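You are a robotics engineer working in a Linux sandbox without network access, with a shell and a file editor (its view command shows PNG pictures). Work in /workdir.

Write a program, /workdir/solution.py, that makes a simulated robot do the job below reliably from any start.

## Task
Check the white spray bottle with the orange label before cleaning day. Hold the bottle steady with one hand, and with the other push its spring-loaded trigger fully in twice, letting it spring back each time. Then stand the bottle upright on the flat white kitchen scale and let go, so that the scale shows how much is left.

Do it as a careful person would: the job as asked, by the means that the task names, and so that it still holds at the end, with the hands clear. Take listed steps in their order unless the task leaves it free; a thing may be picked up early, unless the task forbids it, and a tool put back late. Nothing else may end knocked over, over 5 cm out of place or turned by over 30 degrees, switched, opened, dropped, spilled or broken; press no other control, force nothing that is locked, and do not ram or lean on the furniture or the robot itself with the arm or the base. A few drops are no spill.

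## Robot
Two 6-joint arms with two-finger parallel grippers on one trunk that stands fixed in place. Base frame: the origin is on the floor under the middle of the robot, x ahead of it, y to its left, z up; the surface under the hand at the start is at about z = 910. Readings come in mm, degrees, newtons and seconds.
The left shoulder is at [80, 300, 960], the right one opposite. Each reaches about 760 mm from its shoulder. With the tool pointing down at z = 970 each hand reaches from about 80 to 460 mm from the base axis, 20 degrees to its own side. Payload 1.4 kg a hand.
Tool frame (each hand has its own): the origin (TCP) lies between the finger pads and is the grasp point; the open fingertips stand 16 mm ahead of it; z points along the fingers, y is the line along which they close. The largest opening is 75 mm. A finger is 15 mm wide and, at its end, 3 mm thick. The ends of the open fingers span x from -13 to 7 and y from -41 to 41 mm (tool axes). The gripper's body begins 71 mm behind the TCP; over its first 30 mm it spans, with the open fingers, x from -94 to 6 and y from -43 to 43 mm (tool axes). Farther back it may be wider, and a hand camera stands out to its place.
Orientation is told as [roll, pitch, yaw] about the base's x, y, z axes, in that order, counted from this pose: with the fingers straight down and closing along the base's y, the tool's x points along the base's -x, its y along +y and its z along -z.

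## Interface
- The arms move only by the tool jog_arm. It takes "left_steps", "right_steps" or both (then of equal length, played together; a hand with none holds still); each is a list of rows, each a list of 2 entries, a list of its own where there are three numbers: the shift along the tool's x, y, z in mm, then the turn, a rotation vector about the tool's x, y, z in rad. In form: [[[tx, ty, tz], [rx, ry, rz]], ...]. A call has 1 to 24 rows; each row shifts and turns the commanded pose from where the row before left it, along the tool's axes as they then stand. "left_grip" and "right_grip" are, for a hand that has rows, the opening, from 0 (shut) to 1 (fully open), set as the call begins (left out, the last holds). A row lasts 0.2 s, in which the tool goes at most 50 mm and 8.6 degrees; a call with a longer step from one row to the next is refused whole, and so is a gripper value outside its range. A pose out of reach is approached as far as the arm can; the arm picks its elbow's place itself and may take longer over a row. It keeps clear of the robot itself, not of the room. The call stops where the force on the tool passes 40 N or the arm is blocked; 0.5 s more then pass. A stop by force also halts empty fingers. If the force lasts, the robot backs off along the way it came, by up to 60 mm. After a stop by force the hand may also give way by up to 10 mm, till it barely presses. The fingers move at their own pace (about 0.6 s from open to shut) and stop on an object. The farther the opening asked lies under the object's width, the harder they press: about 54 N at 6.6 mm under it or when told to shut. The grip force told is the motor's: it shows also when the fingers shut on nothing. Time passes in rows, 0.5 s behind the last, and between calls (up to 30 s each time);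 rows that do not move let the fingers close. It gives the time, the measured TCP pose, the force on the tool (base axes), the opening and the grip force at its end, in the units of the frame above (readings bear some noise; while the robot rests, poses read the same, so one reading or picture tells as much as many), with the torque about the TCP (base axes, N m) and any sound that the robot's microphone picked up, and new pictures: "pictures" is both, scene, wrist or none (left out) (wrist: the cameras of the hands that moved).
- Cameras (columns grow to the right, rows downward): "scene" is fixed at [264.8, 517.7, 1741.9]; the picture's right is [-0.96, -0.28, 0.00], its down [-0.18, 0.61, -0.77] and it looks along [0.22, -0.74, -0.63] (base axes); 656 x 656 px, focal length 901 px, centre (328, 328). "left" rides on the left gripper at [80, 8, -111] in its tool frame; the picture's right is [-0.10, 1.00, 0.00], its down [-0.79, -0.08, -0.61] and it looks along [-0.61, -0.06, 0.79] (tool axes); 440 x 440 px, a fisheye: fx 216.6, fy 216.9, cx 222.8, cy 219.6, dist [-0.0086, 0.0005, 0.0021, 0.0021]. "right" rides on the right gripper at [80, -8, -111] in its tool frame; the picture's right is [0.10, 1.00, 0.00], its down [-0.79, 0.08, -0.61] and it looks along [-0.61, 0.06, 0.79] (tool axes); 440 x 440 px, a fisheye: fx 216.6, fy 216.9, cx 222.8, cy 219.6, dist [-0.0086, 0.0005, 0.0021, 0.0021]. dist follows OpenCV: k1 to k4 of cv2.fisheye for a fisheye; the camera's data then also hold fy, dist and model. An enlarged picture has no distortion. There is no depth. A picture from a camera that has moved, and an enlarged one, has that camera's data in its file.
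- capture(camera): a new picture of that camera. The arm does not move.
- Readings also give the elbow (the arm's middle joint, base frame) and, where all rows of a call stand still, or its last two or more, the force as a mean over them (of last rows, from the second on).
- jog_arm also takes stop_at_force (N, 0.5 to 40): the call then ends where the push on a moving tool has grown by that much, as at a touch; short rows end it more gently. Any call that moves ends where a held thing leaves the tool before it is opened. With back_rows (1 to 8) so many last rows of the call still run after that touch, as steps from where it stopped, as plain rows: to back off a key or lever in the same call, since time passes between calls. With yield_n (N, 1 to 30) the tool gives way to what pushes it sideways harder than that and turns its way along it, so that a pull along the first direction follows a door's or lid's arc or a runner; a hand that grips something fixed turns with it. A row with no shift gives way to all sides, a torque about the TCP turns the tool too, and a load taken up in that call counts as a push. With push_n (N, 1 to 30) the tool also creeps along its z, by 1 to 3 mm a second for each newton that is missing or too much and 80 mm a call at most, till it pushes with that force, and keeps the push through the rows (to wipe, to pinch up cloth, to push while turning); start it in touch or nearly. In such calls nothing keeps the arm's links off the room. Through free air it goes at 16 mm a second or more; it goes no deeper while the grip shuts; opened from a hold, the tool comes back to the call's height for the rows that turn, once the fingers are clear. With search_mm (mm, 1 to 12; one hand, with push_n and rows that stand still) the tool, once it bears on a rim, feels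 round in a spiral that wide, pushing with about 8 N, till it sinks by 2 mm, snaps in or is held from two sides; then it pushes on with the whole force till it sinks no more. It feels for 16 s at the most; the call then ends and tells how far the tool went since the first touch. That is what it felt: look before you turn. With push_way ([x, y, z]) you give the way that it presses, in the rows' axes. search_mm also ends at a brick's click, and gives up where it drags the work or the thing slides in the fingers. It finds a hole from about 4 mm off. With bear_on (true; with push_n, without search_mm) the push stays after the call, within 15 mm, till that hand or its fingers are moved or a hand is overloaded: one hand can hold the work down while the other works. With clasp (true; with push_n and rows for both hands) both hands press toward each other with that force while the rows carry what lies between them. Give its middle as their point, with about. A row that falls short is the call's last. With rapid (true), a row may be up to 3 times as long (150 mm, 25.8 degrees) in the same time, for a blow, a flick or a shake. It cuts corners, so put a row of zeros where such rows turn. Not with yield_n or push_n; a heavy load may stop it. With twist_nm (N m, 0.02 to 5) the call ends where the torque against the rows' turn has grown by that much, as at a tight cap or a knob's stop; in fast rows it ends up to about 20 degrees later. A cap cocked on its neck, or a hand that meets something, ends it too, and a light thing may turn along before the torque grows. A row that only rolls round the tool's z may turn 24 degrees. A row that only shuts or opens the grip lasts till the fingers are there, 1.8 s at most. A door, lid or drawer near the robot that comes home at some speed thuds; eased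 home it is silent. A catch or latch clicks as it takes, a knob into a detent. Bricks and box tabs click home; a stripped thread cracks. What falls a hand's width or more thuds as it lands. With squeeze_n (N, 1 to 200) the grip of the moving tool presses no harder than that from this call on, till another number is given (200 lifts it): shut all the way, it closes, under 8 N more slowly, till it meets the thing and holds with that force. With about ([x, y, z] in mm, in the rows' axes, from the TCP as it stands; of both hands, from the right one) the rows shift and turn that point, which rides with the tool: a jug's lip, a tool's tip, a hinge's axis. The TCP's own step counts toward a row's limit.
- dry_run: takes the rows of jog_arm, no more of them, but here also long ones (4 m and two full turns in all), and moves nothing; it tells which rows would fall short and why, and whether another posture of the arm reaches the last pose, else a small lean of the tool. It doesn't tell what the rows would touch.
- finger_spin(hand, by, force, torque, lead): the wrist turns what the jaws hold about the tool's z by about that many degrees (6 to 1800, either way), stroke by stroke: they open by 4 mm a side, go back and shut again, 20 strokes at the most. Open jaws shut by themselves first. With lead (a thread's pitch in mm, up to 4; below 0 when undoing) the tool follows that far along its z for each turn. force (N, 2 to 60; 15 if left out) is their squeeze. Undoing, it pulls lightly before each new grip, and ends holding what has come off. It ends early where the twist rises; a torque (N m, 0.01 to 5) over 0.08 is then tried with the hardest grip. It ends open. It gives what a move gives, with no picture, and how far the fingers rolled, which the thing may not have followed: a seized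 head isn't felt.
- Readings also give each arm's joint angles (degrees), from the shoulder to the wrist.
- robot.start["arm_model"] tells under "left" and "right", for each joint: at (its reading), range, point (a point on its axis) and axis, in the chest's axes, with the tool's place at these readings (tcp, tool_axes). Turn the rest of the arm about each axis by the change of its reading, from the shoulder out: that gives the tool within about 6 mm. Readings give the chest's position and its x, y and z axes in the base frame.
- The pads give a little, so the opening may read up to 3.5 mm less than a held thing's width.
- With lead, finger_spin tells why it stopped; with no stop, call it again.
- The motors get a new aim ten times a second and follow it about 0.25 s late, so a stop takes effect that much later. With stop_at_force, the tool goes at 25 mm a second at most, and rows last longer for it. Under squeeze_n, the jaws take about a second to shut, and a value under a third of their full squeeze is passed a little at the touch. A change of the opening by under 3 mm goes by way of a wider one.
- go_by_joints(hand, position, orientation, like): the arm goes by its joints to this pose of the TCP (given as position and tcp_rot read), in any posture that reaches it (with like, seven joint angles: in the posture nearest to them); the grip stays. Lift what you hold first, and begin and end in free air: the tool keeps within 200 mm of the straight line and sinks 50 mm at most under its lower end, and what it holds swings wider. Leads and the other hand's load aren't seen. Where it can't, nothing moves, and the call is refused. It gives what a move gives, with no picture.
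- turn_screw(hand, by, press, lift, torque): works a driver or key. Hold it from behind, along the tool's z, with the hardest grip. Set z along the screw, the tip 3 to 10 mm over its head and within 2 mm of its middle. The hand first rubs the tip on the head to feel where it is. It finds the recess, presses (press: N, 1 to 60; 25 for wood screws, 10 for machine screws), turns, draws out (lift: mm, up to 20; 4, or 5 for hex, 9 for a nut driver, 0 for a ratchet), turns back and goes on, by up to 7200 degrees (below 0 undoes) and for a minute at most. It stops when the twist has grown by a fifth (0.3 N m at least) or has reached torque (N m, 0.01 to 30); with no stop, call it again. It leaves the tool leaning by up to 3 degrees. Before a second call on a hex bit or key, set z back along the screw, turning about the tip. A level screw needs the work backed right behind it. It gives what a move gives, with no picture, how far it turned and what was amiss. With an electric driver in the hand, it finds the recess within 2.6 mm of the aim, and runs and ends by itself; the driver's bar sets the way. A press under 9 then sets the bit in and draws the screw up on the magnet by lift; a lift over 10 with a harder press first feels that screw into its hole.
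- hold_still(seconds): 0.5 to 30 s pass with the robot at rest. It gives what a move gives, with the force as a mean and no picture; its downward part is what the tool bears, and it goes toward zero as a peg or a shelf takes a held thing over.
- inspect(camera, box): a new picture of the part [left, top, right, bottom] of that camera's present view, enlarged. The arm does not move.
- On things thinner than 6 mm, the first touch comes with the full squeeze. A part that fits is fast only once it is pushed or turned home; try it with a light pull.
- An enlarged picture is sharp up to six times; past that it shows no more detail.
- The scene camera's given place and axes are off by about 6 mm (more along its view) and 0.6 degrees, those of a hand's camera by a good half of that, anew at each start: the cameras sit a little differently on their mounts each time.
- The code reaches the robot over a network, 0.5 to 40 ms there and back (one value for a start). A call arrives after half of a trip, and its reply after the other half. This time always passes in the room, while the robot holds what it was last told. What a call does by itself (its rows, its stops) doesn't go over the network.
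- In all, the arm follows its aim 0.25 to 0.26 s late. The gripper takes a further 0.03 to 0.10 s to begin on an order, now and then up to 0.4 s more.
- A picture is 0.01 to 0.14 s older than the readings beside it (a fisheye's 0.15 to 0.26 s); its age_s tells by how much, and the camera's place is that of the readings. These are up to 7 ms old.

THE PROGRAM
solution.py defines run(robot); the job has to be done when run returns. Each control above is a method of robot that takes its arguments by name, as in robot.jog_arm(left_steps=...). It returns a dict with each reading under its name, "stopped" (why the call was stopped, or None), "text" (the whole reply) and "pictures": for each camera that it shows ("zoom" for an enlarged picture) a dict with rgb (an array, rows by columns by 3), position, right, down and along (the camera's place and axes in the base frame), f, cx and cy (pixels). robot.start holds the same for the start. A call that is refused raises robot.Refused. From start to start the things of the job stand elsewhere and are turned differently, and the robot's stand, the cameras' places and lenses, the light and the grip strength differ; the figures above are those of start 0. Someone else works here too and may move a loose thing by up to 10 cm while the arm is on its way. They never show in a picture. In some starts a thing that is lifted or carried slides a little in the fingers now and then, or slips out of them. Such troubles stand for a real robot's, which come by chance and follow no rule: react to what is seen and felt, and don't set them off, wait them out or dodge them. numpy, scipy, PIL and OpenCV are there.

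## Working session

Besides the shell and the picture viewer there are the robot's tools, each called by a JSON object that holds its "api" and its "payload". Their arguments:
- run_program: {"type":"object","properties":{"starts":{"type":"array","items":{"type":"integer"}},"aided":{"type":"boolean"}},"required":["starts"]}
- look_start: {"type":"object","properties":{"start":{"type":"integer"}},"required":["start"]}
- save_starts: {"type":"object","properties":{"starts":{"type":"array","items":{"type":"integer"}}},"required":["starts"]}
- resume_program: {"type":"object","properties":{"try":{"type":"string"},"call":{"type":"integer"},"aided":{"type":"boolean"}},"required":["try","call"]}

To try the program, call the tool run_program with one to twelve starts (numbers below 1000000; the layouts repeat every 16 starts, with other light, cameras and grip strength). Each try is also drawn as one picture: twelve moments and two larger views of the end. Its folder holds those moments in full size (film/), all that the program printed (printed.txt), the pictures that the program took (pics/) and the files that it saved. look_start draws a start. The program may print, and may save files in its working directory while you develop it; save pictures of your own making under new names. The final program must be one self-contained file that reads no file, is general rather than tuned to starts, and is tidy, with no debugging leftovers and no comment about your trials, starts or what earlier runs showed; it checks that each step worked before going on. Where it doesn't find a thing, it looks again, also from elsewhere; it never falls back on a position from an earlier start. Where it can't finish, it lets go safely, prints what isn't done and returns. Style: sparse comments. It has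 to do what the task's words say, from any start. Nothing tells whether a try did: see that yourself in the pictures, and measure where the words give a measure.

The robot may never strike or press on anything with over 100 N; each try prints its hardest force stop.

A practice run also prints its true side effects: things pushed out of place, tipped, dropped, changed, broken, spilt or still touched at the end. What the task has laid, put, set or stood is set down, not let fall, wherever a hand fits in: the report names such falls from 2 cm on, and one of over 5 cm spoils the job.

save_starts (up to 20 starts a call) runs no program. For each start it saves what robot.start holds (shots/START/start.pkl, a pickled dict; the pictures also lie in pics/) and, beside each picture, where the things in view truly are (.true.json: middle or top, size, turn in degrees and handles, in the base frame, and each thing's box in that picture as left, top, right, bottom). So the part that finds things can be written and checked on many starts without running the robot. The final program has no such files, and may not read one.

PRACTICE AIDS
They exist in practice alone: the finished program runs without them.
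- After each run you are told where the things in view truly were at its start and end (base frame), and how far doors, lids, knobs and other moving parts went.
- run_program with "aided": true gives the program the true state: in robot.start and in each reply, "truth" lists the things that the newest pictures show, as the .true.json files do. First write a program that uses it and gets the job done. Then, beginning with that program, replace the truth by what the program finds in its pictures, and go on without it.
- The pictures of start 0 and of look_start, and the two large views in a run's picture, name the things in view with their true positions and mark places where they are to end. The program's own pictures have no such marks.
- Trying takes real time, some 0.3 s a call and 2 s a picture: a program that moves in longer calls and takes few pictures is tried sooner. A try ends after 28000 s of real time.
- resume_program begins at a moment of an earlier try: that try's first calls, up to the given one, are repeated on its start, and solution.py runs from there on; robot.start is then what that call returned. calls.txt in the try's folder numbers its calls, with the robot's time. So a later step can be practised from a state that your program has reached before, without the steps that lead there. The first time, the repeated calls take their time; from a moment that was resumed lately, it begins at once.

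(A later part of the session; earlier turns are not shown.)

```bash
cd /workdir; cat src/c_arm.py src/z_dbg.py; cat dev/su.sh dev/tr.sh
```

```text
# ---------------------------------------------------------------- moving and looking

class Arm:
    """Where one arm is, where it should be, and what must be commanded to get it there."""

    def __init__(self, hand, start):
        self.hand = hand
        self.read(start)
        self.restart()
        self.mount = inv(self.reading) @ View(start["pictures"][hand]).T
        self.camera_shift = None
        self.offsets = np.zeros(6)  # true joint angles less their readings
        self.drift = np.zeros(3)  # to the places that the scene camera gives
        self.sightings = []

    def read(self, reply):
        R = Rotation.from_euler("xyz", reply[self.hand + "_tcp_rot"], degrees=True).as_matrix()
        self.reading = pose(reply[self.hand + "_position"], R @ TOOL_DOWN)
        self.joints = inverse(self.hand, self.reading)
        self.width = reply[self.hand + "_gripper_width"]

    def restart(self):
        self.sent, self.goal = self.reading, self.joints
        self.force, self.lead, self.trim = np.zeros(3), np.zeros(6), np.zeros(6)

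    def place(self, joints):
        return pose(self.drift) @ forward(self.hand, joints + self.offsets)

    def joints_for(self, T):
        return inverse(self.hand, pose(-self.drift) @ T) - self.offsets

    @property
    def tool(self):
        return self.place(self.joints)

    @property
    def aim(self):
        return self.place(self.goal)

    @property
    def camera(self):
        return self.tool @ pose(np.zeros(3) if self.camera_shift is None else self.camera_shift) @ self.mount

    def blocks(self):
        """The corners of rough convex pieces around the arm."""
        _, (_, base, elbow, wrist, *_), _ = chain(self.hand, self.joints)
        drum, palm, tips, camera = apply(self.tool, [[-44, 0, -166], [-44, 0, -75], [0, 0, 0], [80, 0, -111]])
        ball = unit(np.array([p for p in np.ndindex(3, 3, 3) if p != (1, 1, 1)]) - 1.0)
        knots = [p + r * ball for p, r in ((base, 50), (elbow, 75), (wrist, 50), (drum, 70), (palm, 55), (tips, 35))]
        return [np.vstack(pair) for pair in (*zip(knots, knots[1:]), (palm, camera + 25 * ball))]

    def strain(self, T, force=(0, 0, 0)):
        """A cost that passes 1 where a joint comes within about 12 degrees of its limit."""
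        joints = self.joints_for(T)
        both = np.array([joints, joints + wind_up(self.hand, joints, force)])
        margin = np.minimum(both - LOW, HIGH - both).min(0) / [1, 1, 2.5, 1, 1, 1]
        return np.exp((12 - margin) / 5).sum()

    def overbend(self, T, force):
        """A cost that passes 1 where a steady force bends the arm so far that it would count as blocked."""
        joints = self.joints_for(T)
        bend, _ = difference(self.place(joints), self.place(joints + wind_up(self.hand, joints, force)))
        return np.exp((norm(bend) - 25 - 4 * norm(force)) / 8)

    def calibrate(self, in_tool, level):
        """Learn the joints' offsets from sightings of the bottle standing upright at a known level."""
        self.sightings.append((self.joints, in_tool, level))

        def misfit(offsets):
            out = list(offsets / [1.3, 1.3, 1.3, 2.5, 2.5, 2.5])
            for joints, seen, z in self.sightings:
                B = forward(self.hand, joints + offsets) @ seen
                out += [(apply(B, HEAD)[2] - HEAD[2] - z) / 2, B[0, 2] / 0.015, B[1, 2] / 0.015]
            return out

        self.offsets = least_squares(misfit, self.offsets, loss="soft_l1", f_scale=2).x

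    def line(self, T, mm=15, degrees=4):
        return [self.joints_for(P) for P in between(self.aim, T, count_steps(self.aim, T, mm, degrees))]

    def commands(self, path, force=None):
        """Poses to command for a path of joint angles, along which the exerted force changes to a new value."""
        forces = np.linspace(self.force, self.force if force is None else force, len(path) + 1)[1:]
        out = []
        for joints, self.force in zip(path, forces):
            self.lead = np.clip(self.lead + 2 * (joints - self.goal), -FRICTION, FRICTION)
            self.goal = joints
            wound = joints + wind_up(self.hand, joints, self.force) + self.lead + self.trim
            out.append(forward(self.hand, np.clip(wound, LOW, HIGH)))
        return out

    def row_to(self, T):
        step, self.sent = inv(self.sent) @ T, T
        return [step[:3, 3].tolist(), Rotation.from_matrix(step[:3, :3]).as_rotvec().tolist()]


class Rig:
    """The robot's arms and cameras."""

    def __init__(self, robot):
        self.robot = robot
        self.arms = self.left, self.right = Arm("left", robot.start), Arm("right", robot.start)
        self.clicks = 0

    def other(self, arm):
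        return self.right if arm is self.left else self.left

    def send(self, commands, rest=0, **options):
        """Play lists of commanded poses, one for each arm that moves."""
        rows = {arm: [] for arm in commands}
        for poses in zip(*commands.values()):
            n = max(count_steps(arm.sent, T, 45, 8) for arm, T in zip(commands, poses))
            for arm, T in zip(commands, poses):
                rows[arm] += [arm.row_to(P) for P in between(arm.sent, T, n)]
        rows = {arm.hand + "_steps": steps + [[[0, 0, 0], [0, 0, 0]]] * rest for arm, steps in rows.items()}
        for i in range(0, max(map(len, rows.values())), 24):
            reply = self.robot.jog_arm(**{key: steps[i:i + 24] for key, steps in rows.items()}, **options)
            for arm in self.arms:
                arm.read(reply)
            self.clicks += "heard: click" in reply["text"]
            trace_move(self, commands, reply)  #DBG
            if reply["stopped"]:
                for arm in commands:
                    arm.restart()
                raise Setback(f"a move was stopped ({reply['stopped']})")

    def move(self, arm, path, force=None, rest=0, grip=None):
        options = {} if grip is None else {arm.hand + "_grip": grip}
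        self.send({arm: arm.commands(path, force)}, rest, **options)

    def swing(self, arm, T, grip=None):
        """Go through free air by the joints."""
        joints = np.clip(arm.joints_for(T), LOW, HIGH)
        n = max(int(np.abs(joints - arm.goal).max() / 6) + 1, count_steps(arm.aim, T, 30, 6))
        arm.trim = np.zeros(6)
        self.move(arm, np.linspace(arm.goal, joints, n + 1)[1:], np.zeros(3), 2, grip)
        if np.abs(arm.goal - arm.joints).max() > 2.5:
            arm.restart()
            self.move(arm, [joints], rest=2)

    def settle(self, arm, tolerance=1.5):
        """Work off what friction has left of a move."""
        for _ in range(5):
            if norm(difference(arm.tool, arm.aim)[0]) < tolerance:
                return
            miss = arm.goal - arm.joints
            arm.lead = np.clip(arm.lead + 0.5 * miss, -FRICTION, FRICTION)
            arm.trim = np.clip(arm.trim + 0.5 * miss, -2, 2)
            self.move(arm, [arm.goal], rest=1)

    def set_grip(self, arm, opening):
        self.move(arm, [arm.goal], rest=4, grip=opening)

    def overview(self, arm=None):
        camera = arm.hand if arm else "scene"
        view = View(self.robot.capture(camera=camera)["pictures"][camera])
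        if arm:
            view.T = arm.camera
        return view

    def zoom(self, centre, half, arm=None):
        """An enlarged picture of the room around a point, from a hand's camera or else the scene camera."""
        camera = arm.hand if arm else "scene"
        whole = View(self.robot.start["pictures"][camera])
        if arm:
            whole.T = arm.camera
        across, down, _ = sight_axes(whole.eye, centre)
        px = whole.project(centre + half * np.array([across, -across, down, -down]))
        size = np.array(whole.rgb.shape[1::-1])
        side = np.clip(np.ptp(px, axis=0).max(), 24, size.min())
        corner = np.clip(px.mean(0) - side / 2, 0, size - side)
        reply = self.robot.inspect(camera=camera, box=[int(v) for v in (*corner, *(corner + side))])
        view = View(reply["pictures"]["zoom"])
        if arm:
            view.T = arm.camera @ inv(arm.reading @ arm.mount) @ view.T
        trace_zoom(self, view, reply)  #DBG
        return view


import pickle, sys
np.set_printoptions(precision=1, suppress=True, linewidth=220)
LOG, IMS, FITS, LAST = [], [], [], {}
def trace(*a):
    LOG.append(" ".join(str(x) for x in a))
def truth_text(reply=None):
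    if reply and reply.get("truth"):
        LAST.update({t["name"]: t for t in reply["truth"]})
    b, t, s = (LAST.get(n) for n in ("spray bottle", "spray bottle trigger", "kitchen scale"))
    return f"| T {b['centre']} phi {wrap(b['yaw'] + 180):.0f} tilt {b['tilt']} foot {b['foot_top_z'][0]:.0f} pull {t and t['now']} sc {s and s['centre'][:2]}" if b else ""
def callers():
    f, out = sys._getframe(2), []
    while f and f.f_code.co_name != "run":
        out.append(f.f_code.co_name); f = f.f_back
    return "<".join([n for n in out if n not in ("send", "move")][:2])
def trace_move(rig, commands, reply):
    LAST["n"] = LAST.get("n", 0) + 1
    text = ""
    for arm in commands:
        d, w = difference(arm.aim, arm.tool)
        text += f" {arm.hand[0]} {arm.tool[:3, 3].round()} az {azimuth(arm.tool[:, 2]):.0f} e{d}{w} ff{arm.force} F{np.array(reply[arm.hand + '_contact_force']).round()} w{arm.width}"
    trace(f"{reply['time_s']:.1f}", callers(), text, truth_text(reply))
    extra = [l for l in reply["text"].splitlines() if not l.startswith(("time_s", "left_", "right_", "chest", "truth", "left joints", "right joints"))]
    if extra or reply["stopped"]: trace("  !!", reply["stopped"], extra)
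def trace_zoom(rig, view, reply):
    truth_text(reply)
def trace_fit(cam, v, score, share, B, pull=0, arm=None):
    rel = f"neck{apply(inv(arm.tool) @ B, NECK)} tip{apply(inv(B) @ arm.tool, FINGERTIP)}" if arm else ""
    trace(f"   #{len(IMS)} {cam} {callers()} score {score:.2f} share {share:.2f} head{apply(B, HEAD)} phi {azimuth(B[:, 0]):.1f} tilt {tilt(B):.1f} pull {pull:.1f}", rel, truth_text() if not arm else ("Tpull", LAST.get("spray bottle trigger", {}).get("now")) if pull > 1 else "")
    FITS.append(dict(cam=cam, jpg=cv2.imencode(".png", v.rgb)[1], T=v.T, f=v.f, c=v.c, B=B, pull=pull, share=share, tool=arm and arm.tool, width=arm and arm.width, truth=dict(LAST), who=callers()))
    k = 330 / v.rgb.shape[1]
    im = cv2.resize(v.rgb[..., ::-1], (330, 330), interpolation=cv2.INTER_AREA)
    if hasattr(v, "dbg"):
        for p, g in zip(v.project(v.dbg[0]) * k - .5, v.dbg[1]):
            cv2.circle(im, tuple(int(q) for q in p.round()), 0 if g else 1, (0, 255, 0) if g else (255, 0, 255), -1)
    cv2.putText(im, f"#{len(IMS)} {cam} {share:.2f} {pull:.1f}", (2, 14), 0, .5, (255, 0, 0), 2)
    IMS.append(im)
def trace_end(job):
    open("trace.txt", "w").write("\n".join(LOG) + "\n")
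    pickle.dump(FITS, open("fits.pkl", "wb"))
    for n in range(0, len(IMS), 24):
        ims = IMS[n:n + 24]; ims = ims + [ims[0] * 0] * (-len(ims) % 6)
        cv2.imwrite(f"sheet{n // 24}.jpg", np.vstack([np.hstack(ims[i:i + 6]) for i in range(0, len(ims), 6)]))
#!/bin/bash
# su.sh RUN -> one short summary per start
for d in /workdir/runs/$1_start*; do n=$(basename $d); echo -n "$n: "
python - $d <<'P'
import sys,re
L=open(sys.argv[1]+'/trace.txt').read().splitlines();o=[]
for l in L:
    if l.startswith('scale'):
        if float(l.split()[-1])<.17:o.append('sc'+re.sub(r'\.(?=[ \]])','',re.sub(' +',' ',l[6:])))
    elif ' hop<' in l and 'ff[0. 0. 0.]' in l:
        m=re.search(r'tilt (\d+)',l);o.append('hop'+l.split()[2]+' w'+re.search(r' w([\d.]+)',l)[1]+(' t'+m[1] if m else ''))
    elif 'set_grip<grip' in l:o.append('g'+re.search(r' w([\d.]+)',l)[1])
    elif l.startswith('SETB'):o.append(l[:60])
    elif l.startswith('on pan'):
        if '-18.' not in l[-7:]:o.append(re.sub(' +',' ',l[3:]))
    elif '#' in l[:5]:
        p=float(re.search(r'pull (\S+)',l)[1]);s=float(re.search(r'share (\S+)',l)[1])
        if p>3:o.append(f'P{p}'+(l.split("'Tpull',")[1][:-1].replace(' ','/') if 'Tpull' in l else ''))
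        if s<.68:o.append(f'{l.split()[0]}{l.split()[1][0]}={s}')
print('; '.join(o))
P
done
#!/bin/bash
# tr.sh RUNDIR  -> compact trace
sed 's/  */ /g; s/\.0,/,/g; s/\. / /g; s/\.0\]/]/g; s/\.\]/]/g; s/score 0.00 //; s/\[ /[/g; s/ff\[-*0 -*0 -*0\] //g; s/ pull -*0.0//; s/hand_look<//; s/np.float64//g' /workdir/runs/$1/trace.txt
```

```bash
cd /workdir; dev/su.sh 022; cat dev/f1.py; dev/tr.sh 022_start30 | grep -n -i "press\|pull\|click" | cut -c1-260
```

```text
022_start24: g30.2; hopl w30.4 t5; g31.0; P20.3/20.0; P20.2/20.0; g30.0; hopr w30.0 t0; pan [-1.7 -0.1 0. ]
022_start26: sc[552 400] -90 0.14; g29.8; hopl w29.3 t11; #5s=0.41; #7s=0.0; sc[ 566 -122] 0 0.16; g30.2; hopr w30.2 t1; g29.6; P19.5/20.0; P19.6/20.0; g30.0; hopr w30.0 t0; pan [1.4 6.1 0. ]
022_start28: sc[ 534 -212] -90 0.05; g30.4; hopr w30.4 t1; g30.0; P19.4/20.0; P19.4/20.0; g30.0; hopr w30.0 t0; pan [ 0.3 -3.2 0. ]
022_start30: g29.9; hopl w29.9 t1; #10s=0.0; g29.8; P8.6/20.0; P20.6/20.0; P20.8/20.0; g30.1; hopr w30.1 t0; pan [-1. 9.6 0. ]
import sys,pickle
exec(open('src/a_kin.py').read());exec(open('src/b_vis.py').read())
ims=[]
for a in sys.argv[2:]:
    r,k=a.split(':');f=pickle.load(open(f'runs/{r}/fits.pkl','rb'))[int(k)]
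    rgb=cv2.imdecode(f['jpg'],1);T=f['T']
    v=View(dict(rgb=rgb,position=T[:3,3],right=T[:3,0],down=T[:3,1],along=T[:3,2],f=f['f'][0],cx=f['c'][0],cy=f['c'][1]))
    if f['tool'] is not None: v.hide([apply(f['tool'],b) for b in hand_blocks(f['width'])])
    im=rgb[...,::-1].copy()
    P,N,o=borders(apply(inv(f['B']),v.eye),f['pull'])
    gap,st=nearest_edges(v,apply(f['B'],P),N@f['B'][:3,:3].T,0.4*(0.7+norm(P-HEAD,axis=1)/70))
    for p,g in zip(v.project(apply(f['B'],P)),(abs(gap)<.7)&(st>.3)): cv2.circle(im,tuple(int(q) for q in p),1,(0,255,0) if g else (255,0,255),-1)
    cv2.drawContours(im,cv2.findContours(v.clear.astype(np.uint8),cv2.RETR_LIST,cv2.CHAIN_APPROX_SIMPLE)[0],-1,(255,128,0),1)
    ims.append(cv2.resize(im,(500,500),interpolation=cv2.INTER_AREA))
ims+=[ims[0]*0]*(-len(ims)%3 if len(ims)>3 else 0)
cv2.imwrite(sys.argv[1],np.vstack([np.hstack(ims[i:i+3]) for i in range(0,len(ims),3)]))
3: #0 scene scene_look<locate_bottle share 0.96 head[525.5 34.3 1139.5] phi -71.3 tilt 0.3 | T [520, 27, 1045] phi -71 tilt 0 foot 910 pull -0.0 sc [510, -287]
14: #4 scene scene_look<reach share 0.73 head[526.1 35.6 1139.7] phi -71.5 tilt 0.3 | T [520, 27, 1045] phi -71 tilt 0 foot 910 pull -0.0 sc [510, -287]
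28: #8 scene scene_look<check_hold share 0.75 head[518.7 53.5 1140.5] phi -89.2 tilt 0.8 | T [510, 44, 1045] phi -89 tilt 1 foot 910 pull -0.0 sc [510, -287]
34: #10 scene scene_look<loosen share 0.00 head[510 55 1140.5] phi -118.4 tilt 0.2 | T [508, 44, 1045] phi -89 tilt 0 foot 910 pull -0.0 sc [510, -287]
46:52.9 press<push_once r [498 10 1116] az 77 e[-0.6 -0.2 0.6][0.1 -0.2 0.2] ff[-0.4 14.4 4 ] F[-6 -18 -4] w0.0 l [515 54 1096] az -79 e[-3.1 -4.5 -1.2][-0.1 0.3 -0.6] ff[0.4 -15.6 -4 ] F[0 14 4] w29.8 | T [512, 47, 1045] phi -88 tilt 1 foot 910 pull 20.0 sc [
47: !! None ['heard: click']
48: #14 right push_once share 0.82 head[499.3 59.7 1141 ] phi -89.2 tilt 1.4 pull 8.6 neck[25.2 9.9 44.4] tip[35.1 1.8 210.9] ('Tpull', 20.0)
49:55.6 press<push_once r [498 12 1117] az 77 e[-0.6 1.8 1.4][0 -0.2 0.1] ff[-0.5 17.3 4.7] F[-4 -18 -5] w0.0 l [515 54 1096] az -79 e[-2.9 -4.2 -1.3][-0.2 0.6 -0.6] ff[0.5 -18.7 -4.7] F[-3 15 4] w29.8 | T [512, 48, 1046] phi -88 tilt 1 foot 909 pull 20.0 sc [
50: #15 right push_once share 0.87 head[498.9 61.7 1141.6] phi -87.0 tilt 1.5 pull 20.6 neck[25.1 10.4 44.2] tip[35 0.9 210.9] ('Tpull', 20.0)
51:58.4 press<push_once r [502 -6 1118] az 76 e[2.7 -2.8 0.3][-0 -0 -0.7] F[3 1 0] w0.0 l [519 59 1098] az -79 e[0.5 1.3 0.4][-0.1 0.2 0.2] F[-0 0 1] w29.8 | T [512, 48, 1046] phi -88 tilt 1 foot 909 sc [510, -287]
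53: #16 right push_once share 0.94 head[503.9 52.1 1139.9] phi -87.8 tilt 0.8 pull 0.9 neck[28.9 8.6 62.5] tip[51.7 -5.3 212.7] 
64:69.8 press<push_once r [500 13 1117] az 78 e[-2.7 0.2 0.9][0 -0.2 0.8] ff[-0.5 14.5 3.8] F[-4 -17 -4] w0.0 l [517 56 1096] az -79 e[-0.9 -1.8 -1.2][-0.3 0.5 -0.1] ff[0.5 -15.6 -3.8] F[-1 14 4] w29.8 | T [514, 49, 1046] phi -88 tilt 1 foot 909 pull 20.0 sc [
65: !! None ['heard: click']
66: #21 right push_once share 0.94 head[502.1 63.1 1141.9] phi -85.6 tilt 1.1 pull 20.8 neck[25.4 7.8 45.6] tip[35.5 -2.2 211.1] ('Tpull', 20.0)
67:72.5 press<push_once r [504 -4 1119] az 77 e[1.1 -2.6 0.5][0.2 0.2 -0.4] F[4 0 0] w0.0 l [521 61 1098] az -78 e[2.7 3.3 0.5][-0.3 0.4 0.9] F[1 2 1] w29.8 | T [515, 50, 1046] phi -87 tilt 2 foot 909 sc [510, -287]
69: #22 right push_once share 0.84 head[506.8 58.6 1142.5] phi -87.1 tilt 2.4 pull 1.1 neck[27.4 8.7 65.5] tip[55.2 -6.3 208.7] ('Tpull', -0.0)
76: #23 scene scene_look<locate_bottle share 0.98 head[519 55.9 1140 ] phi -88.5 tilt 0.4 | T [512, 48, 1045] phi -88 tilt 0 foot 910 pull -0.0 sc [510, -287]
86: #27 scene scene_look<reach share 0.97 head[518.8 55.5 1139.8] phi -88.5 tilt 0.3 | T [512, 48, 1045] phi -88 tilt 0 foot 910 pull -0.0 sc [510, -287]
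92: #28 scene scene_look<check_hold share 0.88 head[533 -271.3 1157.4] phi -145.3 tilt 0.7 | T [524, -284, 1063] phi -146 tilt 0 foot 928 pull -0.0 sc [510, -287]
98: #30 scene scene_look<loosen share 0.95 head[531.4 -272 1157 ] phi -145.6 tilt 0.7 | T [523, -284, 1063] phi -146 tilt 0 foot 928 pull -0.0 sc [510, -287]
102: #31 scene scene_look<locate_bottle share 0.95 head[528.6 -283 1154.7] phi -146.1 tilt 0.7 | T [523, -284, 1063] phi -146 tilt 0 foot 928 pull -0.0 sc [510, -287]
```

{"api": "run_program", "payload": {"starts": [32,33,34,35,36,37,38,39,41,42,43,44], "aided": true}}

```text
start 32: the program ran to its end; ended at 111 s after 87 calls; force stops 0; side effects: none; picture: runs/023_start32/film.png
truly, at the start (base frame, mm): spray bottle middle [589.0, -2.0, 1045.0], turned 98.0 degrees; spray bottle trigger middle [595.0, -39.0, 1135.0], turned to -0.0 degrees (shut 0.0, open 20.0); kitchen scale pan top [528.0, -248.0, 928.0], turned -90.0 degrees; kitchen scale middle [510.0, -248.0, 919.0], turned -90.0 degrees; kitchen scale tare button middle [424.0, -303.0, 929.0], slid to -0.0 (shut 0.0, open 2.0); laundry detergent middle [810.0, -330.0, 1051.0], turned -98.0 degrees; lid middle [810.0, -330.0, 1176.0], turned -98.0 degrees; measuring jug middle [750.0, -78.0, 982.0], turned -120.0 degrees; washing machine soap drawer middle [475.0, 44.0, 770.0], slid to 0.0 (shut 0.0, open 200.0)
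truly, at the end (base frame, mm): spray bottle middle [525.0, -243.0, 1063.0], turned 40.0 degrees; spray bottle trigger middle [497.0, -266.0, 1153.0], turned to -0.0 degrees (shut 0.0, open 20.0); kitchen scale pan top [528.0, -248.0, 928.0], turned -90.0 degrees; kitchen scale tare button middle [424.0, -303.0, 929.0], slid to -0.0 (shut 0.0, open 2.0); kitchen scale middle [510.0, -248.0, 919.0], turned -90.0 degrees; washing machine power button middle [392.0, -292.0, 760.0], slid to -0.0 (shut 0.0, open 2.0); washing machine start button middle [392.0, -397.0, 760.0], slid to -0.0 (shut 0.0, open 2.0); washing machine program dial middle [384.0, -137.0, 776.0], turned to 0.0 degrees (shut 0.0, open 315.0); washing machine soap drawer middle [475.0, 44.0, 770.0], slid to 0.0 (shut 0.0, open 200.0); measuring jug middle [750.0, -78.0, 982.0], turned -120.0 degrees; laundry detergent middle [810.0, -330.0, 1051.0], turned -98.0 degrees
truly, parts that move: spray bottle trigger turns from 0 (shut) to 20 (open) degrees: -0 at the start, -0 to 20 on the way, -0 at the end; kitchen scale tare button slides from 0 (shut) to 2 (open) mm: -0 at the start, -0 to -0 on the way, -0 at the end; washing machine soap drawer slides from 0 (shut) to 200 (open) mm: 0 at the start, 0 to 0 on the way, 0 at the end; washer inlet tap turns from 0 (shut) to 90 (open) degrees: 90 at the start, 90 to 90 on the way, 90 at the end; washer mains rocker turns from -7 (shut) to 7 (open) degrees: 7 at the start, 7 to 7 on the way, 7 at the end; washing machine power button slides from 0 (shut) to 2 (open) mm: -0 at the start, -0 to -0 on the way, -0 at the end; washing machine start button slides from 0 (shut) to 2 (open) mm: -0 at the start, -0 to -0 on the way, -0 at the end; washing machine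 program dial turns from 0 (shut) to 315 (open) degrees: 0 at the start, 0 to 0 on the way, 0 at the end
Done: the trigger was pushed twice and the bottle stands on the scale.

start 33: the program ran to its end; ended at 108 s after 89 calls; force stops 0; side effects: none; picture: runs/023_start33/film.png
truly, at the start (base frame, mm): spray bottle middle [551.0, 11.0, 1045.0], turned 74.0 degrees; spray bottle trigger middle [542.0, -25.0, 1135.0], turned to -0.0 degrees (shut 0.0, open 20.0); kitchen scale pan top [578.0, -256.0, 928.0], turned -90.0 degrees; kitchen scale tare button middle [474.0, -311.0, 929.0], slid to -0.0 (shut 0.0, open 2.0); washing machine power button middle [442.0, -342.0, 760.0], slid to -0.0 (shut 0.0, open 2.0); washing machine program dial middle [434.0, -187.0, 776.0], turned to 0.0 degrees (shut 0.0, open 315.0); kitchen scale middle [560.0, -256.0, 919.0], turned -90.0 degrees; washing machine soap drawer middle [525.0, -6.0, 770.0], slid to 0.0 (shut 0.0, open 200.0)
truly, at the end (base frame, mm): spray bottle middle [578.0, -253.0, 1063.0], turned 36.0 degrees; spray bottle trigger middle [549.0, -274.0, 1153.0], turned to -0.0 degrees (shut 0.0, open 20.0); kitchen scale pan top [578.0, -256.0, 928.0], turned -90.0 degrees; kitchen scale tare button middle [474.0, -311.0, 929.0], slid to -0.0 (shut 0.0, open 2.0); kitchen scale middle [560.0, -256.0, 919.0], turned -90.0 degrees; washing machine power button middle [442.0, -342.0, 760.0], slid to -0.0 (shut 0.0, open 2.0); washing machine program dial middle [434.0, -187.0, 776.0], turned to 0.0 degrees (shut 0.0, open 315.0); washing machine start button middle [442.0, -447.0, 760.0], slid to -0.0 (shut 0.0, open 2.0); washing machine soap drawer middle [525.0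, -6.0, 770.0], slid to 0.0 (shut 0.0, open 200.0)
truly, parts that move: spray bottle trigger turns from 0 (shut) to 20 (open) degrees: -0 at the start, -0 to 20 on the way, -0 at the end; kitchen scale tare button slides from 0 (shut) to 2 (open) mm: -0 at the start, -0 to -0 on the way, -0 at the end; washing machine power button slides from 0 (shut) to 2 (open) mm: -0 at the start, -0 to -0 on the way, -0 at the end; washing machine program dial turns from 0 (shut) to 315 (open) degrees: 0 at the start, 0 to 0 on the way, 0 at the end; washing machine soap drawer slides from 0 (shut) to 200 (open) mm: 0 at the start, 0 to 0 on the way, 0 at the end; washer inlet tap turns from 0 (shut) to 90 (open) degrees: 90 at the start, 90 to 90 on the way, 90 at the end; washer mains rocker turns from -7 (shut) to 7 (open) degrees: 7 at the start, 7 to 7 on the way, 7 at the end; washing machine start button slides from 0 (shut) to 2 (open) mm: -0 at the start, -0 to -0 on the way, -0 at the end
Done: the trigger was pushed twice and the bottle stands on the scale.

start 34: the program ran to its end; ended at 97 s after 81 calls; force stops 0; side effects: none; picture: runs/023_start34/film.png
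truly, at the start (base frame, mm): spray bottle middle [590.0, 69.0, 1045.0], turned 90.0 degrees; spray bottle trigger middle [590.0, 33.0, 1135.0], turned to -0.0 degrees (shut 0.0, open 20.0); kitchen scale pan top [555.0, -150.0, 928.0], turned -90.0 degrees; kitchen scale tare button middle [451.0, -205.0, 929.0], slid to -0.0 (shut 0.0, open 2.0); kitchen scale middle [537.0, -150.0, 919.0], turned -90.0 degrees; laundry detergent middle [810.0, -330.0, 1051.0], turned -98.0 degrees; washing machine program dial middle [384.0, -137.0, 776.0], turned to 0.0 degrees (shut 0.0, open 315.0); lid middle [810.0, -330.0, 1176.0], turned -98.0 degrees; washing machine soap drawer middle [475.0, 44.0, 770.0], slid to 0.0 (shut 0.0, open 200.0); measuring jug middle [777.0, 20.0, 982.0], turned -120.0 degrees
truly, at the end (base frame, mm): spray bottle middle [552.0, -153.0, 1063.0], turned 61.0 degrees; spray bottle trigger middle [534.0, -185.0, 1153.0], turned to -0.0 degrees (shut 0.0, open 20.0); kitchen scale pan top [555.0, -150.0, 928.0], turned -90.0 degrees; kitchen scale tare button middle [451.0, -205.0, 929.0], slid to -0.0 (shut 0.0, open 2.0); kitchen scale middle [537.0, -150.0, 919.0], turned -90.0 degrees; washing machine program dial middle [384.0, -137.0, 776.0], turned to 0.0 degrees (shut 0.0, open 315.0); washing machine soap drawer middle [475.0, 44.0, 770.0], slid to 0.0 (shut 0.0, open 200.0); laundry detergent middle [810.0, -330.0, 1051.0], turned -98.0 degrees
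truly, parts that move: spray bottle trigger turns from 0 (shut) to 20 (open) degrees: -0 at the start, -0 to 20 on the way, -0 at the end; kitchen scale tare button slides from 0 (shut) to 2 (open) mm: -0 at the start, -0 to -0 on the way, -0 at the end; washing machine program dial turns from 0 (shut) to 315 (open) degrees: 0 at the start, 0 to 0 on the way, 0 at the end; washing machine soap drawer slides from 0 (shut) to 200 (open) mm: 0 at the start, 0 to 0 on the way, 0 at the end; washer mains rocker turns from -7 (shut) to 7 (open) degrees: 7 at the start, 7 to 7 on the way, 7 at the end; washer inlet tap turns from 0 (shut) to 90 (open) degrees: 90 at the start, 90 to 90 on the way, 90 at the end
Done: the trigger was pushed twice and the bottle stands on the scale.

start 35: the program ran to its end; ended at 115 s after 91 calls; force stops 0; side effects: none; picture: runs/023_start35/film.png
truly, at the start (base frame, mm): spray bottle middle [581.0, -15.0, 1045.0], turned 77.0 degrees; spray bottle trigger middle [573.0, -51.0, 1135.0], turned to -0.0 degrees (shut 0.0, open 20.0); kitchen scale pan top [528.0, -234.0, 928.0], turned -90.0 degrees; kitchen scale tare button middle [424.0, -289.0, 929.0], slid to -0.0 (shut 0.0, open 2.0); kitchen scale middle [510.0, -234.0, 919.0], turned -90.0 degrees; laundry detergent middle [810.0, -330.0, 1051.0], turned -98.0 degrees; washing machine program dial middle [384.0, -137.0, 776.0], turned to 0.0 degrees (shut 0.0, open 315.0); lid middle [810.0, -330.0, 1176.0], turned -98.0 degrees; measuring jug middle [750.0, -65.0, 982.0], turned -120.0 degrees; washing machine soap drawer middle [475.0, 44.0, 770.0], slid to 0.0 (shut 0.0, open 200.0)
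truly, at the end (base frame, mm): spray bottle middle [519.0, -233.0, 1063.0], turned 33.0 degrees; spray bottle trigger middle [488.0, -253.0, 1153.0], turned to -0.0 degrees (shut 0.0, open 20.0); kitchen scale pan top [528.0, -234.0, 928.0], turned -90.0 degrees; kitchen scale tare button middle [424.0, -289.0, 929.0], slid to -0.0 (shut 0.0, open 2.0); kitchen scale middle [510.0, -234.0, 919.0], turned -90.0 degrees; washing machine power button middle [392.0, -292.0, 760.0], slid to -0.0 (shut 0.0, open 2.0); washing machine program dial middle [384.0, -137.0, 776.0], turned to 0.0 degrees (shut 0.0, open 315.0); washing machine start button middle [392.0, -397.0, 760.0], slid to -0.0 (shut 0.0, open 2.0); washing machine soap drawer middle [475.0, 44.0, 770.0], slid to 0.0 (shut 0.0, open 200.0); measuring jug middle [750.0, -65.0, 982.0], turned -120.0 degrees; laundry detergent middle [810.0, -330.0, 1051.0], turned -98.0 degrees
truly, parts that move: spray bottle trigger turns from 0 (shut) to 20 (open) degrees: -0 at the start, -0 to 20 on the way, -0 at the end; kitchen scale tare button slides from 0 (shut) to 2 (open) mm: -0 at the start, -0 to -0 on the way, -0 at the end; washing machine program dial turns from 0 (shut) to 315 (open) degrees: 0 at the start, 0 to 0 on the way, 0 at the end; washing machine soap drawer slides from 0 (shut) to 200 (open) mm: 0 at the start, 0 to 0 on the way, 0 at the end; washer inlet tap turns from 0 (shut) to 90 (open) degrees: 90 at the start, 90 to 90 on the way, 90 at the end; washer mains rocker turns from -7 (shut) to 7 (open) degrees: 7 at the start, 7 to 7 on the way, 7 at the end; washing machine power button slides from 0 (shut) to 2 (open) mm: -0 at the start, -0 to -0 on the way, -0 at the end; washing machine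 start button slides from 0 (shut) to 2 (open) mm: -0 at the start, -0 to -0 on the way, -0 at the end
Done: the trigger was pushed twice and the bottle stands on the scale.

start 36: the program ran to its end; ended at 129 s after 99 calls; force stops 0; side effects: none; picture: runs/023_start36/film.png
truly, at the start (base frame, mm): spray bottle middle [583.0, 139.0, 1045.0], turned -1.0 degrees; spray bottle trigger middle [546.0, 140.0, 1135.0], turned to -0.0 degrees (shut 0.0, open 20.0); kitchen scale pan top [578.0, -155.0, 928.0], turned -90.0 degrees; washing machine power button middle [442.0, -342.0, 760.0], slid to -0.0 (shut 0.0, open 2.0); kitchen scale tare button middle [474.0, -210.0, 929.0], slid to -0.0 (shut 0.0, open 2.0); washing machine program dial middle [434.0, -187.0, 776.0], turned to 0.0 degrees (shut 0.0, open 315.0); washing machine start button middle [442.0, -447.0, 760.0], slid to -0.0 (shut 0.0, open 2.0); kitchen scale middle [560.0, -155.0, 919.0], turned -90.0 degrees; washing machine soap drawer middle [525.0, -6.0, 770.0], slid to 0.0 (shut 0.0, open 200.0)
truly, at the end (base frame, mm): spray bottle middle [575.0, -159.0, 1063.0], turned -93.0 degrees; spray bottle trigger middle [577.0, -122.0, 1153.0], turned to -0.0 degrees (shut 0.0, open 20.0); kitchen scale pan top [578.0, -155.0, 928.0], turned -90.0 degrees; kitchen scale tare button middle [474.0, -210.0, 929.0], slid to -0.0 (shut 0.0, open 2.0); kitchen scale middle [560.0, -155.0, 919.0], turned -90.0 degrees; washing machine program dial middle [434.0, -187.0, 776.0], turned to 0.0 degrees (shut 0.0, open 315.0); washing machine power button middle [442.0, -342.0, 760.0], slid to -0.0 (shut 0.0, open 2.0); washing machine start button middle [442.0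, -447.0, 760.0], slid to -0.0 (shut 0.0, open 2.0); washing machine soap drawer middle [525.0, -6.0, 770.0], slid to 0.0 (shut 0.0, open 200.0)
truly, parts that move: spray bottle trigger turns from 0 (shut) to 20 (open) degrees: -0 at the start, -0 to 20 on the way, -0 at the end; washing machine power button slides from 0 (shut) to 2 (open) mm: -0 at the start, -0 to -0 on the way, -0 at the end; kitchen scale tare button slides from 0 (shut) to 2 (open) mm: -0 at the start, -0 to -0 on the way, -0 at the end; washing machine program dial turns from 0 (shut) to 315 (open) degrees: 0 at the start, 0 to 0 on the way, 0 at the end; washing machine start button slides from 0 (shut) to 2 (open) mm: -0 at the start, -0 to -0 on the way, -0 at the end; washing machine soap drawer slides from 0 (shut) to 200 (open) mm: 0 at the start, 0 to 0 on the way, 0 at the end; washer mains rocker turns from -7 (shut) to 7 (open) degrees: 7 at the start, 7 to 7 on the way, 7 at the end; washer inlet tap turns from 0 (shut) to 90 (open) degrees: 90 at the start, 90 to 90 on the way, 90 at the end
Done: the trigger was pushed twice and the bottle stands on the scale.

start 37: the program ran to its end; ended at 112 s after 89 calls; force stops 0; side effects: none; picture: runs/023_start37/film.png
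truly, at the start (base frame, mm): spray bottle middle [612.0, 129.0, 1045.0], turned 77.0 degrees; spray bottle trigger middle [604.0, 93.0, 1135.0], turned to -0.0 degrees (shut 0.0, open 20.0); kitchen scale pan top [578.0, -170.0, 928.0], turned -90.0 degrees; washing machine power button middle [442.0, -342.0, 760.0], slid to -0.0 (shut 0.0, open 2.0); kitchen scale tare button middle [474.0, -225.0, 929.0], slid to -0.0 (shut 0.0, open 2.0); washing machine program dial middle [434.0, -187.0, 776.0], turned to 0.0 degrees (shut 0.0, open 315.0); washing machine start button middle [442.0, -447.0, 760.0], slid to -0.0 (shut 0.0, open 2.0); kitchen scale middle [560.0, -170.0, 919.0], turned -90.0 degrees; washing machine soap drawer middle [525.0, -6.0, 770.0], slid to 0.0 (shut 0.0, open 200.0)
truly, at the end (base frame, mm): spray bottle middle [571.0, -170.0, 1063.0], turned 47.0 degrees; spray bottle trigger middle [546.0, -197.0, 1153.0], turned to -0.0 degrees (shut 0.0, open 20.0); kitchen scale pan top [578.0, -170.0, 928.0], turned -90.0 degrees; kitchen scale tare button middle [474.0, -225.0, 929.0], slid to -0.0 (shut 0.0, open 2.0); kitchen scale middle [560.0, -170.0, 919.0], turned -90.0 degrees; washing machine power button middle [442.0, -342.0, 760.0], slid to -0.0 (shut 0.0, open 2.0); washing machine program dial middle [434.0, -187.0, 776.0], turned to 0.0 degrees (shut 0.0, open 315.0); washing machine start button middle [442.0, -447.0, 760.0], slid to -0.0 (shut 0.0, open 2.0); washing machine soap drawer middle [525.0, -6.0, 770.0], slid to 0.0 (shut 0.0, open 200.0)
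truly, parts that move: spray bottle trigger turns from 0 (shut) to 20 (open) degrees: -0 at the start, -0 to 20 on the way, -0 at the end; washing machine power button slides from 0 (shut) to 2 (open) mm: -0 at the start, -0 to -0 on the way, -0 at the end; kitchen scale tare button slides from 0 (shut) to 2 (open) mm: -0 at the start, -0 to -0 on the way, -0 at the end; washing machine program dial turns from 0 (shut) to 315 (open) degrees: 0 at the start, 0 to 0 on the way, 0 at the end; washing machine start button slides from 0 (shut) to 2 (open) mm: -0 at the start, -0 to -0 on the way, -0 at the end; washing machine soap drawer slides from 0 (shut) to 200 (open) mm: 0 at the start, 0 to 0 on the way, 0 at the end; tap spout turns from 0 (shut) to 60 (open) degrees: 0 at the start, 0 to 0 on the way, 0 at the end; tap lever turns from 0 (shut) to 40 (open) degrees: -0 at the start, -0 to -0 on the way, -0 at the end
Done: the trigger was pushed twice and the bottle stands on the scale.

start 38: the program ran to its end; ended at 91 s after 73 calls; force stops 0; side effects: none; picture: runs/023_start38/film.png
truly, at the start (base frame, mm): spray bottle middle [548.0, 89.0, 1045.0], turned -55.0 degrees; spray bottle trigger middle [526.0, 119.0, 1135.0], turned to -0.0 degrees (shut 0.0, open 20.0); kitchen scale pan top [528.0, -98.0, 928.0], turned -90.0 degrees; kitchen scale tare button middle [424.0, -153.0, 929.0], slid to -0.0 (shut 0.0, open 2.0); kitchen scale middle [510.0, -98.0, 919.0], turned -90.0 degrees; laundry detergent middle [810.0, -330.0, 1051.0], turned -98.0 degrees; washing machine program dial middle [384.0, -137.0, 776.0], turned to 0.0 degrees (shut 0.0, open 315.0); lid middle [810.0, -330.0, 1176.0], turned -98.0 degrees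; washing machine soap drawer middle [475.0, 44.0, 770.0], slid to 0.0 (shut 0.0, open 200.0)
truly, at the end (base frame, mm): spray bottle middle [522.0, -91.0, 1063.0], turned -73.0 degrees; spray bottle trigger middle [511.0, -56.0, 1153.0], turned to -0.0 degrees (shut 0.0, open 20.0); kitchen scale pan top [528.0, -98.0, 928.0], turned -90.0 degrees; kitchen scale tare button middle [424.0, -153.0, 929.0], slid to -0.0 (shut 0.0, open 2.0); washing machine power button middle [392.0, -292.0, 760.0], slid to -0.0 (shut 0.0, open 2.0); kitchen scale middle [510.0, -98.0, 919.0], turned -90.0 degrees; washing machine start button middle [392.0, -397.0, 760.0], slid to -0.0 (shut 0.0, open 2.0); washing machine program dial middle [384.0, -137.0, 776.0], turned to 0.0 degrees (shut 0.0, open 315.0); washing machine soap drawer middle [475.0, 44.0, 770.0], slid to 0.0 (shut 0.0, open 200.0); measuring jug middle [750.0, 72.0, 982.0], turned -120.0 degrees; laundry detergent middle [810.0, -330.0, 1051.0], turned -98.0 degrees
truly, parts that move: spray bottle trigger turns from 0 (shut) to 20 (open) degrees: -0 at the start, -0 to 20 on the way, -0 at the end; kitchen scale tare button slides from 0 (shut) to 2 (open) mm: -0 at the start, -0 to -0 on the way, -0 at the end; washing machine program dial turns from 0 (shut) to 315 (open) degrees: 0 at the start, 0 to 0 on the way, 0 at the end; washing machine soap drawer slides from 0 (shut) to 200 (open) mm: 0 at the start, 0 to 0 on the way, 0 at the end; washer inlet tap turns from 0 (shut) to 90 (open) degrees: 90 at the start, 90 to 90 on the way, 90 at the end; washer mains rocker turns from -7 (shut) to 7 (open) degrees: 7 at the start, 7 to 7 on the way, 7 at the end; washing machine power button slides from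 0 (shut) to 2 (open) mm: -0 at the start, -0 to -0 on the way, -0 at the end; washing machine start button slides from 0 (shut) to 2 (open) mm: -0 at the start, -0 to -0 on the way, -0 at the end
Done: the trigger was pushed twice and the bottle stands on the scale.

start 39: the program ran to its end; ended at 104 s after 88 calls; force stops 0; side effects: none; picture: runs/023_start39/film.png
truly, at the start (base frame, mm): spray bottle middle [549.0, 4.0, 1045.0], turned -112.0 degrees; spray bottle trigger middle [562.0, 38.0, 1135.0], turned to -0.0 degrees (shut 0.0, open 20.0); kitchen scale pan top [528.0, -203.0, 928.0], turned -90.0 degrees; kitchen scale tare button middle [424.0, -258.0, 929.0], slid to -0.0 (shut 0.0, open 2.0); kitchen scale middle [510.0, -203.0, 919.0], turned -90.0 degrees; laundry detergent middle [810.0, -330.0, 1051.0], turned -98.0 degrees; lid middle [810.0, -330.0, 1176.0], turned -98.0 degrees; measuring jug middle [750.0, -33.0, 982.0], turned -120.0 degrees; washing machine soap drawer middle [475.0, 44.0, 770.0], slid to 0.0 (shut 0.0, open 200.0)
truly, at the end (base frame, mm): spray bottle middle [526.0, -207.0, 1063.0], turned -130.0 degrees; spray bottle trigger middle [549.0, -179.0, 1153.0], turned to -0.0 degrees (shut 0.0, open 20.0); kitchen scale pan top [528.0, -203.0, 928.0], turned -90.0 degrees; kitchen scale tare button middle [424.0, -258.0, 929.0], slid to -0.0 (shut 0.0, open 2.0); kitchen scale middle [510.0, -203.0, 919.0], turned -90.0 degrees; washing machine power button middle [392.0, -292.0, 760.0], slid to -0.0 (shut 0.0, open 2.0); washing machine program dial middle [384.0, -137.0, 776.0], turned to 0.0 degrees (shut 0.0, open 315.0); washing machine soap drawer middle [475.0, 44.0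, 770.0], slid to 0.0 (shut 0.0, open 200.0); laundry detergent middle [810.0, -330.0, 1051.0], turned -98.0 degrees
truly, parts that move: spray bottle trigger turns from 0 (shut) to 20 (open) degrees: -0 at the start, -0 to 20 on the way, -0 at the end; kitchen scale tare button slides from 0 (shut) to 2 (open) mm: -0 at the start, -0 to -0 on the way, -0 at the end; washing machine soap drawer slides from 0 (shut) to 200 (open) mm: 0 at the start, 0 to 0 on the way, 0 at the end; washer inlet tap turns from 0 (shut) to 90 (open) degrees: 90 at the start, 90 to 90 on the way, 90 at the end; washer mains rocker turns from -7 (shut) to 7 (open) degrees: 7 at the start, 7 to 7 on the way, 7 at the end; washing machine power button slides from 0 (shut) to 2 (open) mm: -0 at the start, -0 to -0 on the way, -0 at the end; washing machine program dial turns from 0 (shut) to 315 (open) degrees: 0 at the start, 0 to 0 on the way, 0 at the end
Done: the trigger was pushed twice and the bottle stands on the scale.

start 41: the program ran to its end; ended at 95 s after 75 calls; force stops 0; side effects: none; picture: runs/023_start41/film.png
truly, at the start (base frame, mm): spray bottle middle [510.0, -50.0, 1045.0], turned -153.0 degrees; spray bottle trigger middle [543.0, -33.0, 1135.0], turned to -0.0 degrees (shut 0.0, open 20.0); kitchen scale pan top [528.0, -291.0, 928.0], turned -90.0 degrees; kitchen scale tare button middle [424.0, -346.0, 929.0], slid to -0.0 (shut 0.0, open 2.0); kitchen scale middle [510.0, -291.0, 919.0], turned -90.0 degrees; washing machine program dial middle [384.0, -237.0, 776.0], turned to 0.0 degrees (shut 0.0, open 315.0)
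truly, at the end (base frame, mm): spray bottle middle [522.0, -291.0, 1063.0], turned -128.0 degrees; spray bottle trigger middle [545.0, -262.0, 1153.0], turned to -0.0 degrees (shut 0.0, open 20.0); kitchen scale pan top [528.0, -291.0, 928.0], turned -90.0 degrees; kitchen scale tare button middle [424.0, -346.0, 929.0], slid to -0.0 (shut 0.0, open 2.0); kitchen scale middle [510.0, -291.0, 919.0], turned -90.0 degrees; washing machine program dial middle [384.0, -237.0, 776.0], turned to 0.0 degrees (shut 0.0, open 315.0); washing machine soap drawer middle [475.0, -56.0, 770.0], slid to 0.0 (shut 0.0, open 200.0); measuring jug middle [750.0, -121.0, 982.0], turned -120.0 degrees; laundry detergent middle [810.0, -430.0, 1051.0], turned -98.0 degrees
truly, parts that move: spray bottle trigger turns from 0 (shut) to 20 (open) degrees: -0 at the start, -0 to 20 on the way, -0 at the end; kitchen scale tare button slides from 0 (shut) to 2 (open) mm: -0 at the start, -0 to -0 on the way, -0 at the end; washing machine program dial turns from 0 (shut) to 315 (open) degrees: 0 at the start, 0 to 0 on the way, 0 at the end; washing machine soap drawer slides from 0 (shut) to 200 (open) mm: 0 at the start, 0 to 0 on the way, 0 at the end; washer inlet tap turns from 0 (shut) to 90 (open) degrees: 90 at the start, 90 to 90 on the way, 90 at the end; washer mains rocker turns from -7 (shut) to 7 (open) degrees: 7 at the start, 7 to 7 on the way, 7 at the end
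Done: the trigger was pushed twice and the bottle stands on the scale.

start 42: the program ran to its end; ended at 133 s after 106 calls; force stops 0; side effects: none; picture: runs/023_start42/film.png
truly, at the start (base frame, mm): spray bottle middle [566.0, 40.0, 1045.0], turned 8.0 degrees; spray bottle trigger middle [529.0, 34.0, 1135.0], turned to -0.0 degrees (shut 0.0, open 20.0); kitchen scale pan top [578.0, -127.0, 928.0], turned -90.0 degrees; washing machine power button middle [442.0, -292.0, 760.0], slid to -0.0 (shut 0.0, open 2.0); washing machine start button middle [442.0, -397.0, 760.0], slid to -0.0 (shut 0.0, open 2.0); kitchen scale tare button middle [474.0, -182.0, 929.0], slid to -0.0 (shut 0.0, open 2.0); washing machine program dial middle [434.0, -137.0, 776.0], turned to 0.0 degrees (shut 0.0, open 315.0); kitchen scale middle [560.0, -127.0, 919.0], turned -90.0 degrees; washing machine soap drawer middle [525.0, 44.0, 770.0], slid to 0.0 (shut 0.0, open 200.0)
truly, at the end (base frame, mm): spray bottle middle [579.0, -129.0, 1063.0], turned -101.0 degrees; spray bottle trigger middle [586.0, -93.0, 1153.0], turned to -0.0 degrees (shut 0.0, open 20.0); kitchen scale pan top [578.0, -127.0, 928.0], turned -90.0 degrees; kitchen scale tare button middle [474.0, -182.0, 929.0], slid to -0.0 (shut 0.0, open 2.0); kitchen scale middle [560.0, -127.0, 919.0], turned -90.0 degrees; washing machine power button middle [442.0, -292.0, 760.0], slid to -0.0 (shut 0.0, open 2.0); washing machine program dial middle [434.0, -137.0, 776.0], turned to 0.0 degrees (shut 0.0, open 315.0); washing machine start button middle [442.0, -397.0, 760.0], slid to -0.0 (shut 0.0, open 2.0); washing machine soap drawer middle [525.0, 44.0, 770.0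], slid to 0.0 (shut 0.0, open 200.0)
truly, parts that move: spray bottle trigger turns from 0 (shut) to 20 (open) degrees: -0 at the start, -0 to 20 on the way, -0 at the end; washing machine power button slides from 0 (shut) to 2 (open) mm: -0 at the start, -0 to -0 on the way, -0 at the end; washing machine start button slides from 0 (shut) to 2 (open) mm: -0 at the start, -0 to -0 on the way, -0 at the end; kitchen scale tare button slides from 0 (shut) to 2 (open) mm: -0 at the start, -0 to -0 on the way, -0 at the end; washing machine program dial turns from 0 (shut) to 315 (open) degrees: 0 at the start, 0 to 0 on the way, 0 at the end; washing machine soap drawer slides from 0 (shut) to 200 (open) mm: 0 at the start, 0 to 0 on the way, 0 at the end; washer inlet tap turns from 0 (shut) to 90 (open) degrees: 90 at the start, 90 to 90 on the way, 90 at the end; washer mains rocker turns from -7 (shut) to 7 (open) degrees: 7 at the start, 7 to 7 on the way, 7 at the end
Done: the trigger was pushed twice and the bottle stands on the scale.

start 43: the program ran to its end; ended at 110 s after 83 calls; force stops 0; side effects: none; picture: runs/023_start43/film.png
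truly, at the start (base frame, mm): spray bottle middle [565.0, 14.0, 1045.0], turned 61.0 degrees; spray bottle trigger middle [547.0, -18.0, 1135.0], turned to -0.0 degrees (shut 0.0, open 20.0); kitchen scale pan top [528.0, -196.0, 928.0], turned -90.0 degrees; kitchen scale tare button middle [424.0, -251.0, 929.0], slid to -0.0 (shut 0.0, open 2.0); kitchen scale middle [510.0, -196.0, 919.0], turned -90.0 degrees; laundry detergent middle [810.0, -330.0, 1051.0], turned -98.0 degrees; lid middle [810.0, -330.0, 1176.0], turned -98.0 degrees; measuring jug middle [750.0, -26.0, 982.0], turned -120.0 degrees; washing machine soap drawer middle [475.0, 44.0, 770.0], slid to 0.0 (shut 0.0, open 200.0)
truly, at the end (base frame, mm): spray bottle middle [525.0, -194.0, 1063.0], turned 42.0 degrees; spray bottle trigger middle [498.0, -218.0, 1153.0], turned to -0.0 degrees (shut 0.0, open 20.0); kitchen scale pan top [528.0, -196.0, 928.0], turned -90.0 degrees; kitchen scale tare button middle [424.0, -251.0, 929.0], slid to -0.0 (shut 0.0, open 2.0); kitchen scale middle [510.0, -196.0, 919.0], turned -90.0 degrees; washing machine program dial middle [384.0, -137.0, 776.0], turned to 0.0 degrees (shut 0.0, open 315.0); washing machine soap drawer middle [475.0, 44.0, 770.0], slid to 0.0 (shut 0.0, open 200.0); laundry detergent middle [810.0, -330.0, 1051.0], turned -98.0 degrees; lid middle [810.0, -330.0, 1176.0], turned -98.0 degrees
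truly, parts that move: spray bottle trigger turns from 0 (shut) to 20 (open) degrees: -0 at the start, -0 to 20 on the way, -0 at the end; kitchen scale tare button slides from 0 (shut) to 2 (open) mm: -0 at the start, -0 to -0 on the way, -0 at the end; washing machine soap drawer slides from 0 (shut) to 200 (open) mm: 0 at the start, 0 to 0 on the way, 0 at the end; washer mains rocker turns from -7 (shut) to 7 (open) degrees: 7 at the start, 7 to 7 on the way, 7 at the end; washer inlet tap turns from 0 (shut) to 90 (open) degrees: 90 at the start, 90 to 90 on the way, 90 at the end; washing machine program dial turns from 0 (shut) to 315 (open) degrees: 0 at the start, 0 to 0 on the way, 0 at the end
Done: the trigger was pushed twice and the bottle stands on the scale.

start 44: the program ran to its end; ended at 92 s after 69 calls; force stops 0; side effects: none; picture: runs/023_start44/film.png
truly, at the start (base frame, mm): spray bottle middle [511.0, 40.0, 1045.0], turned -163.0 degrees; spray bottle trigger middle [546.0, 51.0, 1135.0], turned to -0.0 degrees (shut 0.0, open 20.0); kitchen scale pan top [528.0, -226.0, 928.0], turned -90.0 degrees; kitchen scale tare button middle [424.0, -281.0, 929.0], slid to -0.0 (shut 0.0, open 2.0); kitchen scale middle [510.0, -226.0, 919.0], turned -90.0 degrees; washing machine program dial middle [384.0, -187.0, 776.0], turned to 0.0 degrees (shut 0.0, open 315.0); laundry detergent middle [810.0, -380.0, 1051.0], turned -98.0 degrees; lid middle [810.0, -380.0, 1176.0], turned -98.0 degrees; measuring jug middle [750.0, -56.0, 982.0], turned -120.0 degrees; washing machine soap drawer middle [475.0, -6.0, 770.0], slid to 0.0 (shut 0.0, open 200.0)
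truly, at the end (base frame, mm): spray bottle middle [529.0, -224.0, 1063.0], turned -123.0 degrees; spray bottle trigger middle [549.0, -194.0, 1153.0], turned to -0.0 degrees (shut 0.0, open 20.0); kitchen scale pan top [528.0, -226.0, 928.0], turned -90.0 degrees; kitchen scale tare button middle [424.0, -281.0, 929.0], slid to -0.0 (shut 0.0, open 2.0); kitchen scale middle [510.0, -226.0, 919.0], turned -90.0 degrees; washing machine program dial middle [384.0, -187.0, 776.0], turned to 0.0 degrees (shut 0.0, open 315.0); washing machine soap drawer middle [475.0, -6.0, 770.0], slid to 0.0 (shut 0.0, open 200.0); laundry detergent middle [810.0, -380.0, 1051.0], turned -98.0 degrees
truly, parts that move: spray bottle trigger turns from 0 (shut) to 20 (open) degrees: -0 at the start, -0 to 20 on the way, -0 at the end; kitchen scale tare button slides from 0 (shut) to 2 (open) mm: -0 at the start, -0 to -0 on the way, -0 at the end; washing machine program dial turns from 0 (shut) to 315 (open) degrees: 0 at the start, 0 to 0 on the way, 0 at the end; washing machine soap drawer slides from 0 (shut) to 200 (open) mm: 0 at the start, 0 to 0 on the way, 0 at the end; washer inlet tap turns from 0 (shut) to 90 (open) degrees: 90 at the start, 90 to 90 on the way, 90 at the end; washer mains rocker turns from -7 (shut) to 7 (open) degrees: 7 at the start, 7 to 7 on the way, 7 at the end
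Done: the trigger was pushed twice and the bottle stands on the scale.
```

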